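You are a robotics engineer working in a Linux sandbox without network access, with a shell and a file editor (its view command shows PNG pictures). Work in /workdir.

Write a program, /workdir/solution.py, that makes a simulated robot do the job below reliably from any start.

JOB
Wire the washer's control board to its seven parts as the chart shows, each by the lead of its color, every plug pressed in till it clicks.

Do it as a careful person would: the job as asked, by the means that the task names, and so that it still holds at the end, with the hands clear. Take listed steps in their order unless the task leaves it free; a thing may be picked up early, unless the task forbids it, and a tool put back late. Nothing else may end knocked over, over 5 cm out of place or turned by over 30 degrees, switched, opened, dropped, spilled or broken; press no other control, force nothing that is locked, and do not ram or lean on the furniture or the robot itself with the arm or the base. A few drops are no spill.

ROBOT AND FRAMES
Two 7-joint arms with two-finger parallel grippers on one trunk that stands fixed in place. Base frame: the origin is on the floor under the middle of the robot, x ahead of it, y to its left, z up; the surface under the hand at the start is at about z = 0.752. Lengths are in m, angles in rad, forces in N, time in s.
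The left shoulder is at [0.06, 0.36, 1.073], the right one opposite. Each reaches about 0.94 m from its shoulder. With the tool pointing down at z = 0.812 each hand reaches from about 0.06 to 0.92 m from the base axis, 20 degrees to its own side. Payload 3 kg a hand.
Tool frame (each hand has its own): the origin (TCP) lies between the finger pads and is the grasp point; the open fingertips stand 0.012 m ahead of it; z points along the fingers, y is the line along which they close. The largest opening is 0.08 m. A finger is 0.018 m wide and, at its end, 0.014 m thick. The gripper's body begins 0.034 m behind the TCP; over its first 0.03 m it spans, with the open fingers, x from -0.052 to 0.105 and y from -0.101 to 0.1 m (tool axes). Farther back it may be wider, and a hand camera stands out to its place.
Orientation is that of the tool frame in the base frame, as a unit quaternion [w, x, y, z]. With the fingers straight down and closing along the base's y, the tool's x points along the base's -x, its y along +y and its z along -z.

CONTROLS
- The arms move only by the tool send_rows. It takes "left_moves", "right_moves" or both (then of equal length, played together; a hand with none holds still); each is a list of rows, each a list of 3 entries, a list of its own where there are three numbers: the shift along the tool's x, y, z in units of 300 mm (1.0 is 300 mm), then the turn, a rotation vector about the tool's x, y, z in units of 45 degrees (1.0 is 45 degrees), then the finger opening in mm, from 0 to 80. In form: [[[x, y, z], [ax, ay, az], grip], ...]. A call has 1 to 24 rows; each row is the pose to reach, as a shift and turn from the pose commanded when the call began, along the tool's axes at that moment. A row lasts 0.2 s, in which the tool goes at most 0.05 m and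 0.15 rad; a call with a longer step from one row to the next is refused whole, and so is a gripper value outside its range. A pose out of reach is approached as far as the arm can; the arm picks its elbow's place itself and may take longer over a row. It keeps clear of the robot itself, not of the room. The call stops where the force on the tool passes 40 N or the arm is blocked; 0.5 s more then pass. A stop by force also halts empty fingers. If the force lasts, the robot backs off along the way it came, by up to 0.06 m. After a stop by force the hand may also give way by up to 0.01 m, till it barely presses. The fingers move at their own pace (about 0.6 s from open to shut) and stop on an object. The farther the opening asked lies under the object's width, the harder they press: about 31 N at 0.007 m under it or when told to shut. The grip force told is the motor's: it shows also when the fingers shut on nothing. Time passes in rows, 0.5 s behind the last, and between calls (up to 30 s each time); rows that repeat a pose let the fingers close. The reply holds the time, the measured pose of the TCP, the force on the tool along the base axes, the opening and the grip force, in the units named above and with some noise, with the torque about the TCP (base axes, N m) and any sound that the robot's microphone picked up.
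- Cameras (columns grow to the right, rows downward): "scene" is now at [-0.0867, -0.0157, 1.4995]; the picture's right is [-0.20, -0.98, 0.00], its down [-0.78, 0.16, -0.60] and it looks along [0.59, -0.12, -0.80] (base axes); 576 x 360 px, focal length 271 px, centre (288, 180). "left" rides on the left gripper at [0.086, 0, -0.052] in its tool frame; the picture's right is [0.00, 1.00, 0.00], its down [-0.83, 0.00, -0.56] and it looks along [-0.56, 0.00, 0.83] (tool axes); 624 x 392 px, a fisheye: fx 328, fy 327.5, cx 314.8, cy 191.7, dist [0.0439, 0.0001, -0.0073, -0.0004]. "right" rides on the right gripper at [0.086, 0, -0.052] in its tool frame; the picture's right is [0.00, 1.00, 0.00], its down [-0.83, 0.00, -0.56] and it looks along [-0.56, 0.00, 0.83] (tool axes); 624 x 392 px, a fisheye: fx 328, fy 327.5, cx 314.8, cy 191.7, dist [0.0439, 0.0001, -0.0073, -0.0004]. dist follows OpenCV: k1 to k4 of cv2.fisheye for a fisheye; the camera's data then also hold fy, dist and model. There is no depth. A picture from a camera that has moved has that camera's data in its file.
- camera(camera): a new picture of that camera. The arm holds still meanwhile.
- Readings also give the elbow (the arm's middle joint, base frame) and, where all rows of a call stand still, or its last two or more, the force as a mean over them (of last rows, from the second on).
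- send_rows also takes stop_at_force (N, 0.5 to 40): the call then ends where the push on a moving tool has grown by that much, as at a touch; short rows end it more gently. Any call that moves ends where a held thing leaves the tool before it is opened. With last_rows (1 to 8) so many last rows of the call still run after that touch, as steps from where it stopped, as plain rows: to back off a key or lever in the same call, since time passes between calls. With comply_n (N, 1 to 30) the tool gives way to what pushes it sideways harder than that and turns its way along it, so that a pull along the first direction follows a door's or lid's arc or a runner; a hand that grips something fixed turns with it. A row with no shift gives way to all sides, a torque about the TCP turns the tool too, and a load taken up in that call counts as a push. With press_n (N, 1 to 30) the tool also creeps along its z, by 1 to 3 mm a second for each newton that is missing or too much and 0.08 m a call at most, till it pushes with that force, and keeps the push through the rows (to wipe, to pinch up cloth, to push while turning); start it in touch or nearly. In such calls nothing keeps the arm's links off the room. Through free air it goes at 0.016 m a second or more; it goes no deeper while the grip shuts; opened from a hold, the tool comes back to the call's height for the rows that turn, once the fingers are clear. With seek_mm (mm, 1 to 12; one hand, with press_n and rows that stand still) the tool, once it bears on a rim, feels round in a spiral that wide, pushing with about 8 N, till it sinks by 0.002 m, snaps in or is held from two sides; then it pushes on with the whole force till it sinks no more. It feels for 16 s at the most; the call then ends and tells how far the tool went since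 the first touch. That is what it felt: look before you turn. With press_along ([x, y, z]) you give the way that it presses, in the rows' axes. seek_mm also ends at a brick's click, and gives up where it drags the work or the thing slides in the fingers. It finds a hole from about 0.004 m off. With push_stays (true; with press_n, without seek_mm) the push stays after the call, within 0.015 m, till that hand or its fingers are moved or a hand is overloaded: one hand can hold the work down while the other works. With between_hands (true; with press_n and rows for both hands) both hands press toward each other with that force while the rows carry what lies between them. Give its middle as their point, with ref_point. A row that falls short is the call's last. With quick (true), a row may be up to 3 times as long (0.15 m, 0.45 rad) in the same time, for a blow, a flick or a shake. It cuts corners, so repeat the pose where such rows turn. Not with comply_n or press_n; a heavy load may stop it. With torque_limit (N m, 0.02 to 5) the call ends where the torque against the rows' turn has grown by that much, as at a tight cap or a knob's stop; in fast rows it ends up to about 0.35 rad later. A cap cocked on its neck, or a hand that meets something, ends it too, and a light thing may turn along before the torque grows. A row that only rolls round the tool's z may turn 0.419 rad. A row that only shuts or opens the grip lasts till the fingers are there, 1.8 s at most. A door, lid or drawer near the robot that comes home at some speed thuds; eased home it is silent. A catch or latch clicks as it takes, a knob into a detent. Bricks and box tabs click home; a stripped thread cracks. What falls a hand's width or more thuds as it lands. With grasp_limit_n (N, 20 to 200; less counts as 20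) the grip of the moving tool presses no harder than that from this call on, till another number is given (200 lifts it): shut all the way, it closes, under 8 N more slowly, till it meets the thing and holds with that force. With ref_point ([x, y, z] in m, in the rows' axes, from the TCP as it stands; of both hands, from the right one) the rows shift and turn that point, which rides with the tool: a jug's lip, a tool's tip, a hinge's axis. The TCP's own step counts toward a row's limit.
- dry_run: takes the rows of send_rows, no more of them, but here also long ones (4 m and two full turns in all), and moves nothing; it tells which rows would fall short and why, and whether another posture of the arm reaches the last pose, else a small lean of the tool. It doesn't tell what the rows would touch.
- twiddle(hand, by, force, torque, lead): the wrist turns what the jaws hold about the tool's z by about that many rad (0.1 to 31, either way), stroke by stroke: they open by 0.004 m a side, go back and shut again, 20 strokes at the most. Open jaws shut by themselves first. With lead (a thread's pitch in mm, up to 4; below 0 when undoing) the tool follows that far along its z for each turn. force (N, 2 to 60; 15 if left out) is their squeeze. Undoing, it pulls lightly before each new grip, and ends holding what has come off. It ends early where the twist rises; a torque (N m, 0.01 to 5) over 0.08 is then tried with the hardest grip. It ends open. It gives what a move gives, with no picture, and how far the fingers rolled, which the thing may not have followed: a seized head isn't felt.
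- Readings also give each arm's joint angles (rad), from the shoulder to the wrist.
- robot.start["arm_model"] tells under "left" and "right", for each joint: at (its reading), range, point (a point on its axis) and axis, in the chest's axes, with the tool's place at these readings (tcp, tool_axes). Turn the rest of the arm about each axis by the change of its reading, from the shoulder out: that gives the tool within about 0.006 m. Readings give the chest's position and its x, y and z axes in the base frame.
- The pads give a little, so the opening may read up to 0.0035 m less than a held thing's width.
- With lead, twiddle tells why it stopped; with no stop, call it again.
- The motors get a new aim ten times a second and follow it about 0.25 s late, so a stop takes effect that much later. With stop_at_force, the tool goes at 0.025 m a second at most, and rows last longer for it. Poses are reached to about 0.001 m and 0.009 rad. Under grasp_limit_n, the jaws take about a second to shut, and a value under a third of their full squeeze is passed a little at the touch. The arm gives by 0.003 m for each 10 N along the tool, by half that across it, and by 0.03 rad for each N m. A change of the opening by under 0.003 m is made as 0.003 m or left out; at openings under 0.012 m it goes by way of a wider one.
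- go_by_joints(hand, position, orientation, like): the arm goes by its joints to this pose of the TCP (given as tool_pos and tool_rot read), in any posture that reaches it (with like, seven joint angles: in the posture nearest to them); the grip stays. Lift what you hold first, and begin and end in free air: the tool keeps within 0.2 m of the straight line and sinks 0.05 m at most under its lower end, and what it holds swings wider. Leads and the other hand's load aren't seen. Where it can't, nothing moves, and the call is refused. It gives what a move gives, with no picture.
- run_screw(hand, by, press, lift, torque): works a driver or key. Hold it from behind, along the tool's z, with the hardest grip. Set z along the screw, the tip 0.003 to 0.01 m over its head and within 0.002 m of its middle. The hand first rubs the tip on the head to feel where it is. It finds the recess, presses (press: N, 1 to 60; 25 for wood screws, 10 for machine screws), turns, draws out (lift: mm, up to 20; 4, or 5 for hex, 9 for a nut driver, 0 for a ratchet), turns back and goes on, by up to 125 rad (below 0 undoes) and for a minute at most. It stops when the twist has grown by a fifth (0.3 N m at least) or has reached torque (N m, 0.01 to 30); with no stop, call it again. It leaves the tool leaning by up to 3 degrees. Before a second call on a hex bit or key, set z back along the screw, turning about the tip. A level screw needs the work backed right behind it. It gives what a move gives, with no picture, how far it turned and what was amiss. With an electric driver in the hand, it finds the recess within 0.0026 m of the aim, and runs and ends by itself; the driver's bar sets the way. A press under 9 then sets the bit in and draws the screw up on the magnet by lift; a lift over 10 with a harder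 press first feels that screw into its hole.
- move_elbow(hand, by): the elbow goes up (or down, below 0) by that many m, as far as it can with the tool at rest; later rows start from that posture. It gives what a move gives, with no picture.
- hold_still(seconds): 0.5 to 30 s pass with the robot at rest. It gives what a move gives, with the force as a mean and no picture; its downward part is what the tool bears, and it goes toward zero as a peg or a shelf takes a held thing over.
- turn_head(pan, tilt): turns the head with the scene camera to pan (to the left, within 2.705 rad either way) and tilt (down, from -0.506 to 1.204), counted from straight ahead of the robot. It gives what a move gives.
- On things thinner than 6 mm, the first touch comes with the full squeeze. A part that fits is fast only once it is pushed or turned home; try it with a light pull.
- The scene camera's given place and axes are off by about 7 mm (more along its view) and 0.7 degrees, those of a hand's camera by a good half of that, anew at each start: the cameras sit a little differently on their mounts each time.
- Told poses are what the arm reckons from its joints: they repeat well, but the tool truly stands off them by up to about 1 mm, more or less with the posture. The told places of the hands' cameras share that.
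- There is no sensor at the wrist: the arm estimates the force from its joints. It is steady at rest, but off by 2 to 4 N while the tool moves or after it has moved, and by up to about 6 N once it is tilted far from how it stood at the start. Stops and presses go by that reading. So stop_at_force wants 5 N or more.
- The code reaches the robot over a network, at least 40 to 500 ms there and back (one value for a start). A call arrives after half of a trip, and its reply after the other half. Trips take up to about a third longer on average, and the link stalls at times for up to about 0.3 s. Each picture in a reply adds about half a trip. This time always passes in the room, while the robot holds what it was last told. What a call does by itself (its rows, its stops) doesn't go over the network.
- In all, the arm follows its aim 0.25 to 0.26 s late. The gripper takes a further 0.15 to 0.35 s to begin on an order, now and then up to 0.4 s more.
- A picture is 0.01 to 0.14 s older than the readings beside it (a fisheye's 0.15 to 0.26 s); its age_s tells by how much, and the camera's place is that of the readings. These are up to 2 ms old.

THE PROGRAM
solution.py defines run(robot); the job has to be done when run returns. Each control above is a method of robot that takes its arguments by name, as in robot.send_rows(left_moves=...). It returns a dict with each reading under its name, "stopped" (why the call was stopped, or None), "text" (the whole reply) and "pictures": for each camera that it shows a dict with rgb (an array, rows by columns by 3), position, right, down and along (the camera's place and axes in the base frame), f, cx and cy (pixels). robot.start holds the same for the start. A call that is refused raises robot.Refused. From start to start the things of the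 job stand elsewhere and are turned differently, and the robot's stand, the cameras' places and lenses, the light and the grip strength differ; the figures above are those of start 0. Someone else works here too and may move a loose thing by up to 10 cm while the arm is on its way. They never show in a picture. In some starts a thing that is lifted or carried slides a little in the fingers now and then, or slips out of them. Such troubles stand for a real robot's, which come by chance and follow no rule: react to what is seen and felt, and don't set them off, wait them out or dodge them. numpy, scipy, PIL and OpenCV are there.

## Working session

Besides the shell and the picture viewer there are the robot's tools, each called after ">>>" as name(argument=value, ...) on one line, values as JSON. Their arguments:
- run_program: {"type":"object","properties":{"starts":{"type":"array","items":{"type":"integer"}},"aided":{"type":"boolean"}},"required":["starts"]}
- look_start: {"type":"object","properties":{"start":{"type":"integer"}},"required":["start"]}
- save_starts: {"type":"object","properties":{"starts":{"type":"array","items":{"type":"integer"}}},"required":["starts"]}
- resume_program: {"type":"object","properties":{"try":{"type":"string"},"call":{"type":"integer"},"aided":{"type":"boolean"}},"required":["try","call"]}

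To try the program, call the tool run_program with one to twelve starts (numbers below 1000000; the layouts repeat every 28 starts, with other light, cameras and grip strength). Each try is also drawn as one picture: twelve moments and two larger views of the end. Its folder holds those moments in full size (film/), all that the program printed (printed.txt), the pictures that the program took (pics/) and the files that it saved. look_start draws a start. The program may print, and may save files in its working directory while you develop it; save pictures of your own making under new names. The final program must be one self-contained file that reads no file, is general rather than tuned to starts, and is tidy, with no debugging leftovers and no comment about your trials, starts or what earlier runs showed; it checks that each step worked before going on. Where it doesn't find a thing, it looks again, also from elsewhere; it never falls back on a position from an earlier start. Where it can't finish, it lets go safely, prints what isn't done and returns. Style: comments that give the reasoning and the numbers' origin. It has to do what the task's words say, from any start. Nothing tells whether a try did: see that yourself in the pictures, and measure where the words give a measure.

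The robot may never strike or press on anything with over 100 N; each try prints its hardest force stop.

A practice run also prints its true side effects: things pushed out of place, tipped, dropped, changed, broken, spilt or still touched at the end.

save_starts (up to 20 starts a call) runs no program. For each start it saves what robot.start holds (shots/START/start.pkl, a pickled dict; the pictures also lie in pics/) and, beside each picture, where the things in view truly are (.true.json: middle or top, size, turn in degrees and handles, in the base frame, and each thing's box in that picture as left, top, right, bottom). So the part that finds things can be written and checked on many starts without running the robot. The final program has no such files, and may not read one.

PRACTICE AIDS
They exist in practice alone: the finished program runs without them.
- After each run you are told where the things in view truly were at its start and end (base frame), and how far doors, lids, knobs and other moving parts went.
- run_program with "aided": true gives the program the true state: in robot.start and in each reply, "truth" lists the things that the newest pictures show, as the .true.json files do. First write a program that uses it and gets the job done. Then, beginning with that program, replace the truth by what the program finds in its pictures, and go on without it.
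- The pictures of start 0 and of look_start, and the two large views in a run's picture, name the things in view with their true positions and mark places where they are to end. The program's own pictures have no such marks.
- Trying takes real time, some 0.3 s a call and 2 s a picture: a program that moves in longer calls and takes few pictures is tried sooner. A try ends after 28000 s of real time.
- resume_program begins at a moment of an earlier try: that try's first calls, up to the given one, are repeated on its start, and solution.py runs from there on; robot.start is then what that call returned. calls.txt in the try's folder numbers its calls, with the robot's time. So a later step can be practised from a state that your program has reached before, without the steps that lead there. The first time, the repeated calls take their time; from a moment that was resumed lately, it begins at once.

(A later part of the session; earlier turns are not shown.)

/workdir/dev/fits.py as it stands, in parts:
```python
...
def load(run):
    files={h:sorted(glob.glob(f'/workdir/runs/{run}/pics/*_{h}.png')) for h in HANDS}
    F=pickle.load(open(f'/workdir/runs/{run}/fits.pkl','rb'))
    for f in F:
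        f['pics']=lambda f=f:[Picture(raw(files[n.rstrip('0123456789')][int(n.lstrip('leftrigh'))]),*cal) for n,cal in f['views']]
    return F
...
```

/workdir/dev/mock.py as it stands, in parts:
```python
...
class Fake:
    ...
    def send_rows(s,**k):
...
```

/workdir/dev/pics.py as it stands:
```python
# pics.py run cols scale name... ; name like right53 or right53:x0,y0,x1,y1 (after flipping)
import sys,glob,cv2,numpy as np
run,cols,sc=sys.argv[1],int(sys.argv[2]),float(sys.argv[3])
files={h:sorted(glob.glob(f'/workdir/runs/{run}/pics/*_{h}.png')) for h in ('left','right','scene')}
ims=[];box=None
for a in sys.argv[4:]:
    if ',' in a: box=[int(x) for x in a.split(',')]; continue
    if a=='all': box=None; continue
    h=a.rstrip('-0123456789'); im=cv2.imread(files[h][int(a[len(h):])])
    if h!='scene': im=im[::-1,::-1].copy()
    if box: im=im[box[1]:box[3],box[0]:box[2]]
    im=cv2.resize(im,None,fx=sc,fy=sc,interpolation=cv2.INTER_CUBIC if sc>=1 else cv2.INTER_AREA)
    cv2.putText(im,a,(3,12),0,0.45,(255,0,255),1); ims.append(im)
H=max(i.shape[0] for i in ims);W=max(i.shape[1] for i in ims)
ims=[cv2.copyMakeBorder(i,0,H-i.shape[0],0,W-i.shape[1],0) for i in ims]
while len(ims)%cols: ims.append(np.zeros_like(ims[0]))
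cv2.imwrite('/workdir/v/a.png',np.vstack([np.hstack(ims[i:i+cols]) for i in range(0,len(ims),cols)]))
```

>>> run_program(starts=[52,55,5,7,9,4], aided=true)

```text
start 52: the program ran to its end; ended at 1279 s after 725 calls; force stops 4, the hardest at 53 N; side effects: none; picture: runs/023_start52/film.png
truly, at the start (base frame, m): yellow lead middle [0.5, 0.259, 0.743]; yellow plug middle [0.478, 0.158, 0.748], turned -90.0 degrees; yellow plug middle [0.52, 0.158, 0.748], turned -88.0 degrees; red lead middle [0.481, -0.528, 0.743]; red plug middle [0.459, -0.426, 0.748], turned -92.0 degrees; red plug middle [0.501, -0.426, 0.748], turned -93.0 degrees; purple lead middle [0.293, -0.499, 0.743]; purple plug middle [0.316, -0.398, 0.748], turned -113.0 degrees; purple plug middle [0.355, -0.416, 0.748], turned -111.0 degrees; blue lead middle [0.335, 0.237, 0.743]; blue plug middle [0.309, 0.137, 0.748], turned -96.0 degrees; blue plug middle [0.351, 0.134, 0.748], turned -92.0 degrees; green lead middle [0.719, 0.191, 0.743]; green plug middle [0.662, 0.105, 0.748], turned -111.0 degrees; green plug middle [0.7, 0.089, 0.748], turned -115.0 degrees; orange lead middle [0.41, 0.269, 0.743]
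truly, at the end (base frame, m): yellow lead middle [0.466, 0.013, 0.815]; yellow plug middle [0.405, -0.066, 0.784], turned -180.0 degrees; yellow plug middle [0.56, 0.036, 0.804], turned 0.0 degrees; red lead middle [0.502, -0.097, 0.816]; red plug middle [0.405, -0.108, 0.784], turned 0.0 degrees; red plug middle [0.56, -0.026, 0.804], turned -179.0 degrees; purple lead middle [0.466, -0.087, 0.833]; purple plug middle [0.405, -0.024, 0.784], turned 0.0 degrees; purple plug middle [0.56, -0.088, 0.804], turned 180.0 degrees; blue lead middle [0.572, -0.196, 0.778]; blue plug middle [0.636, -0.088, 0.749], turned 85.0 degrees; blue plug middle [0.504, -0.129, 0.761], turned 151.0 degrees; green lead middle [0.57, -0.149, 0.77]; green plug middle [0.471, -0.133, 0.762], turned 132.0 degrees; green plug middle [0.485, -0.213, 0.765], turned 140.0 degrees; orange lead middle [0.493, -0.2, 0.799]
Not done: these leads are not plugged in at both ends: green, blue, black

start 55: the program ran to its end; ended at 1094 s after 681 calls; force stops 0; side effects: none; picture: runs/023_start55/film.png
truly, at the start (base frame, m): yellow lead middle [0.499, 0.233, 0.743]; yellow plug middle [0.496, 0.129, 0.748], turned -80.0 degrees; yellow plug middle [0.537, 0.136, 0.748], turned -78.0 degrees; red lead middle [0.464, -0.538, 0.743]; red plug middle [0.46, -0.434, 0.748], turned -102.0 degrees; red plug middle [0.501, -0.441, 0.748], turned -103.0 degrees; purple lead middle [0.327, -0.514, 0.743]; purple plug middle [0.318, -0.41, 0.748], turned -97.0 degrees; purple plug middle [0.36, -0.415, 0.748], turned -93.0 degrees; blue lead middle [0.373, 0.242, 0.744]; blue plug middle [0.322, 0.15, 0.748], turned -179.0 degrees; blue plug middle [0.362, 0.14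, 0.748], turned -153.0 degrees; green lead middle [0.682, 0.209, 0.743]; green plug middle [0.616, 0.129, 0.748], turned -117.0 degrees; green plug middle [0.653, 0.11, 0.748], turned -121.0 degrees; orange lead middle [0.423, 0.221, 0.744]
truly, at the end (base frame, m): yellow lead middle [0.495, -0.035, 0.798]; yellow plug middle [0.56, 0.036, 0.804], turned 0.0 degrees; yellow plug middle [0.405, -0.066, 0.784], turned -180.0 degrees; red lead middle [0.52, -0.058, 0.772]; red plug middle [0.478, 0.005, 0.763], turned -96.0 degrees; red plug middle [0.513, 0.042, 0.76], turned -176.0 degrees; purple lead middle [0.472, -0.091, 0.814]; purple plug middle [0.405, -0.024, 0.784], turned 0.0 degrees; purple plug middle [0.56, -0.088, 0.804], turned -180.0 degrees; blue lead middle [0.57, -0.246, 0.787]; blue plug middle [0.476, -0.239, 0.766], turned -86.0 degrees; blue plug middle [0.5, -0.234, 0.767], turned -84.0 degrees; green lead middle [0.481, 0.148, 0.762]; green plug middle [0.482, 0.073, 0.762], turned -49.0 degrees; green plug middle [0.528, 0.056, 0.761], turned 22.0 degrees; orange lead middle [0.503, -0.204, 0.818]
Not done: these leads are not plugged in at both ends: red, green, blue

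start 5: the program ran to its end; ended at 1349 s after 660 calls; force stops 1, the hardest at 421 N; side effects: none; picture: runs/023_start5/film.png
truly, at the start (base frame, m): yellow lead middle [0.602, 0.398, 0.743]; yellow plug middle [0.537, 0.317, 0.748], turned -117.0 degrees; yellow plug middle [0.574, 0.298, 0.748], turned -115.0 degrees; red lead middle [0.461, -0.37, 0.743]; red plug middle [0.489, -0.27, 0.748], turned -120.0 degrees; red plug middle [0.526, -0.289, 0.748], turned -121.0 degrees; purple lead middle [0.358, -0.408, 0.743]; purple plug middle [0.36, -0.304, 0.748], turned -103.0 degrees; purple plug middle [0.401, -0.313, 0.748], turned -100.0 degrees; blue lead middle [0.391, 0.365, 0.743]; blue plug middle [0.371, 0.263, 0.748], turned -92.0 degrees; blue plug middle [0.413, 0.263, 0.748], turned -89.0 degrees; green lead middle [0.72, 0.33, 0.743]; green plug middle [0.722, 0.226, 0.748], turned -76.0 degrees; green plug middle [0.762, 0.236, 0.748], turned -80.0 degrees; orange lead middle [0.467, 0.377, 0.743]
truly, at the end (base frame, m): yellow lead middle [0.55, 0.109, 0.805]; yellow plug middle [0.61, 0.186, 0.804], turned 0.0 degrees; yellow plug middle [0.456, 0.084, 0.784], turned 180.0 degrees; red lead middle [0.464, -0.372, 0.743]; red plug middle [0.502, -0.28, 0.748], turned -123.0 degrees; red plug middle [0.526, -0.289, 0.748], turned -121.0 degrees; purple lead middle [0.547, 0.131, 0.829]; purple plug middle [0.61, 0.061, 0.804], turned 180.0 degrees; purple plug middle [0.455, 0.126, 0.784], turned 0.0 degrees; blue lead middle [0.555, 0.051, 0.776]; blue plug middle [0.581, 0.151, 0.761], turned -10.0 degrees; blue plug middle [0.556, 0.13, 0.763], turned 38.0 degrees; green lead middle [0.641, -0.036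, 0.775]; green plug middle [0.542, -0.022, 0.76], turned 89.0 degrees; green plug middle [0.58, -0.092, 0.763], turned 174.0 degrees; orange lead middle [0.528, -0.055, 0.853]
Not done: these leads are not plugged in at both ends: red, green, blue

start 7: the program ran to its end; ended at 960 s after 543 calls; force stops 0; side effects: none; picture: runs/023_start7/film.png
truly, at the start (base frame, m): yellow lead middle [0.73, 0.367, 0.743]; yellow plug middle [0.69, 0.271, 0.748], turned -100.0 degrees; yellow plug middle [0.732, 0.263, 0.748], turned -98.0 degrees; red lead middle [0.651, -0.404, 0.743]; red plug middle [0.619, -0.305, 0.748], turned -86.0 degrees; red plug middle [0.661, -0.3, 0.748], turned -87.0 degrees; purple lead middle [0.507, -0.261, 0.743]; purple plug middle [0.489, -0.159, 0.748], turned -92.0 degrees; purple plug middle [0.531, -0.16, 0.748], turned -89.0 degrees; blue lead middle [0.549, 0.376, 0.745]; blue plug middle [0.498, 0.285, 0.748], turned -103.0 degrees; blue plug middle [0.535, 0.274, 0.748], turned -107.0 degrees; green lead middle [0.869, 0.384, 0.743]; green plug middle [0.816, 0.295, 0.748], turned -108.0 degrees; green plug middle [0.856, 0.281, 0.748], turned -112.0 degrees; orange lead middle [0.575, 0.369, 0.745]
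truly, at the end (base frame, m): yellow lead middle [0.661, 0.167, 0.827]; yellow plug middle [0.605, 0.084, 0.784], turned 180.0 degrees; yellow plug middle [0.76, 0.186, 0.804], turned 0.0 degrees; red lead middle [0.699, 0.053, 0.81]; red plug middle [0.605, 0.042, 0.784], turned 0.0 degrees; red plug middle [0.76, 0.124, 0.804], turned -180.0 degrees; purple lead middle [0.507, -0.261, 0.743]; purple plug middle [0.489, -0.159, 0.748], turned -92.0 degrees; purple plug middle [0.531, -0.16, 0.748], turned -89.0 degrees; blue lead middle [0.686, -0.068, 0.849]; blue plug middle [0.76, 0.0, 0.804], turned -180.0 degrees; blue plug middle [0.605, -0.042, 0.784], turned 180.0 degrees; green lead middle [0.676, -0.063, 0.802]; green plug middle [0.605, -0.126, 0.784], turned -180.0 degrees; green plug middle [0.76, -0.062, 0.804], turned 0.0 degrees; orange lead middle [0.727, 0.057, 0.771]
Not done: these leads are not plugged in at both ends: orange, purple, black

start 9: the program ran to its end; ended at 1081 s after 561 calls; force stops 0; side effects: none; picture: runs/023_start9/film.png
truly, at the start (base frame, m): yellow lead middle [0.642, 0.315, 0.743]; yellow plug middle [0.595, 0.223, 0.748], turned -105.0 degrees; yellow plug middle [0.635, 0.212, 0.748], turned -103.0 degrees; red lead middle [0.57, -0.489, 0.743]; red plug middle [0.56, -0.386, 0.748], turned -99.0 degrees; red plug middle [0.602, -0.391, 0.748], turned -100.0 degrees; purple lead middle [0.459, -0.424, 0.743]; purple plug middle [0.399, -0.339, 0.748], turned -66.0 degrees; purple plug middle [0.437, -0.322, 0.748], turned -63.0 degrees; blue lead middle [0.391, 0.288, 0.743]; blue plug middle [0.399, 0.184, 0.748], turned -77.0 degrees; blue plug middle [0.439, 0.195,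 0.748], turned -74.0 degrees; green lead middle [0.721, 0.315, 0.743]; green plug middle [0.699, 0.214, 0.748], turned -89.0 degrees; green plug middle [0.741, 0.213, 0.748], turned -93.0 degrees; orange lead middle [0.507, 0.319, 0.743]
truly, at the end (base frame, m): yellow lead middle [0.566, 0.064, 0.815]; yellow plug middle [0.505, -0.016, 0.784], turned -179.0 degrees; yellow plug middle [0.66, 0.086, 0.804], turned 0.0 degrees; red lead middle [0.564, 0.016, 0.829]; red plug middle [0.66, 0.024, 0.804], turned 180.0 degrees; red plug middle [0.505, -0.058, 0.785], turned 0.0 degrees; purple lead middle [0.596, 0.035, 0.837]; purple plug middle [0.66, -0.038, 0.804], turned 180.0 degrees; purple plug middle [0.505, 0.026, 0.784], turned 0.0 degrees; blue lead middle [0.714, 0.069, 0.776]; blue plug middle [0.623, 0.092, 0.762], turned -148.0 degrees; blue plug middle [0.628, 0.049, 0.76], turned -86.0 degrees; green lead middle [0.658, -0.127, 0.802]; green plug middle [0.595, -0.074, 0.761], turned 48.0 degrees; green plug middle [0.585, -0.133, 0.762], turned 133.0 degrees; orange lead middle [0.562, -0.185, 0.833]
Not done: these leads are not plugged in at both ends: green, blue, black

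start 4: the program ran to its end; ended at 1080 s after 578 calls; force stops 0; side effects: none; picture: runs/023_start4/film.png
truly, at the start (base frame, m): yellow lead middle [0.461, 0.43, 0.743]; yellow plug middle [0.442, 0.328, 0.748], turned -88.0 degrees; yellow plug middle [0.484, 0.329, 0.748], turned -86.0 degrees; red lead middle [0.39, -0.33, 0.743]; red plug middle [0.386, -0.226, 0.748], turned -101.0 degrees; red plug middle [0.427, -0.232, 0.748], turned -103.0 degrees; purple lead middle [0.309, -0.33, 0.743]; purple plug middle [0.295, -0.228, 0.748], turned -94.0 degrees; purple plug middle [0.337, -0.23, 0.748], turned -91.0 degrees; blue lead middle [0.324, 0.434, 0.744]; blue plug middle [0.265, 0.35, 0.748], turned -146.0 degrees; blue plug middle [0.303, 0.332, 0.748], turned -129.0 degrees; green lead middle [0.58, 0.415, 0.743]; green plug middle [0.532, 0.323, 0.748], turned -104.0 degrees; green plug middle [0.573, 0.311, 0.748], turned -108.0 degrees; orange lead middle [0.367, 0.438, 0.744]
truly, at the end (base frame, m): yellow lead middle [0.417, 0.212, 0.814]; yellow plug middle [0.355, 0.134, 0.784], turned -180.0 degrees; yellow plug middle [0.51, 0.236, 0.804], turned 0.0 degrees; red lead middle [0.45, 0.104, 0.807]; red plug middle [0.355, 0.092, 0.784], turned 0.0 degrees; red plug middle [0.51, 0.174, 0.804], turned 180.0 degrees; purple lead middle [0.447, 0.181, 0.823]; purple plug middle [0.51, 0.112, 0.804], turned 180.0 degrees; purple plug middle [0.355, 0.176, 0.784], turned 0.0 degrees; blue lead middle [0.476, 0.151, 0.772]; blue plug middle [0.468, 0.246, 0.761], turned 10.0 degrees; blue plug middle [0.424, 0.221, 0.762], turned 78.0 degrees; green lead middle [0.426, -0.013, 0.802]; green plug middle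 [0.355, -0.076, 0.784], turned 180.0 degrees; green plug middle [0.51, -0.012, 0.804], turned -1.0 degrees; orange lead middle [0.488, 0.12, 0.781]
Not done: these leads are not plugged in at both ends: orange, blue, black
```

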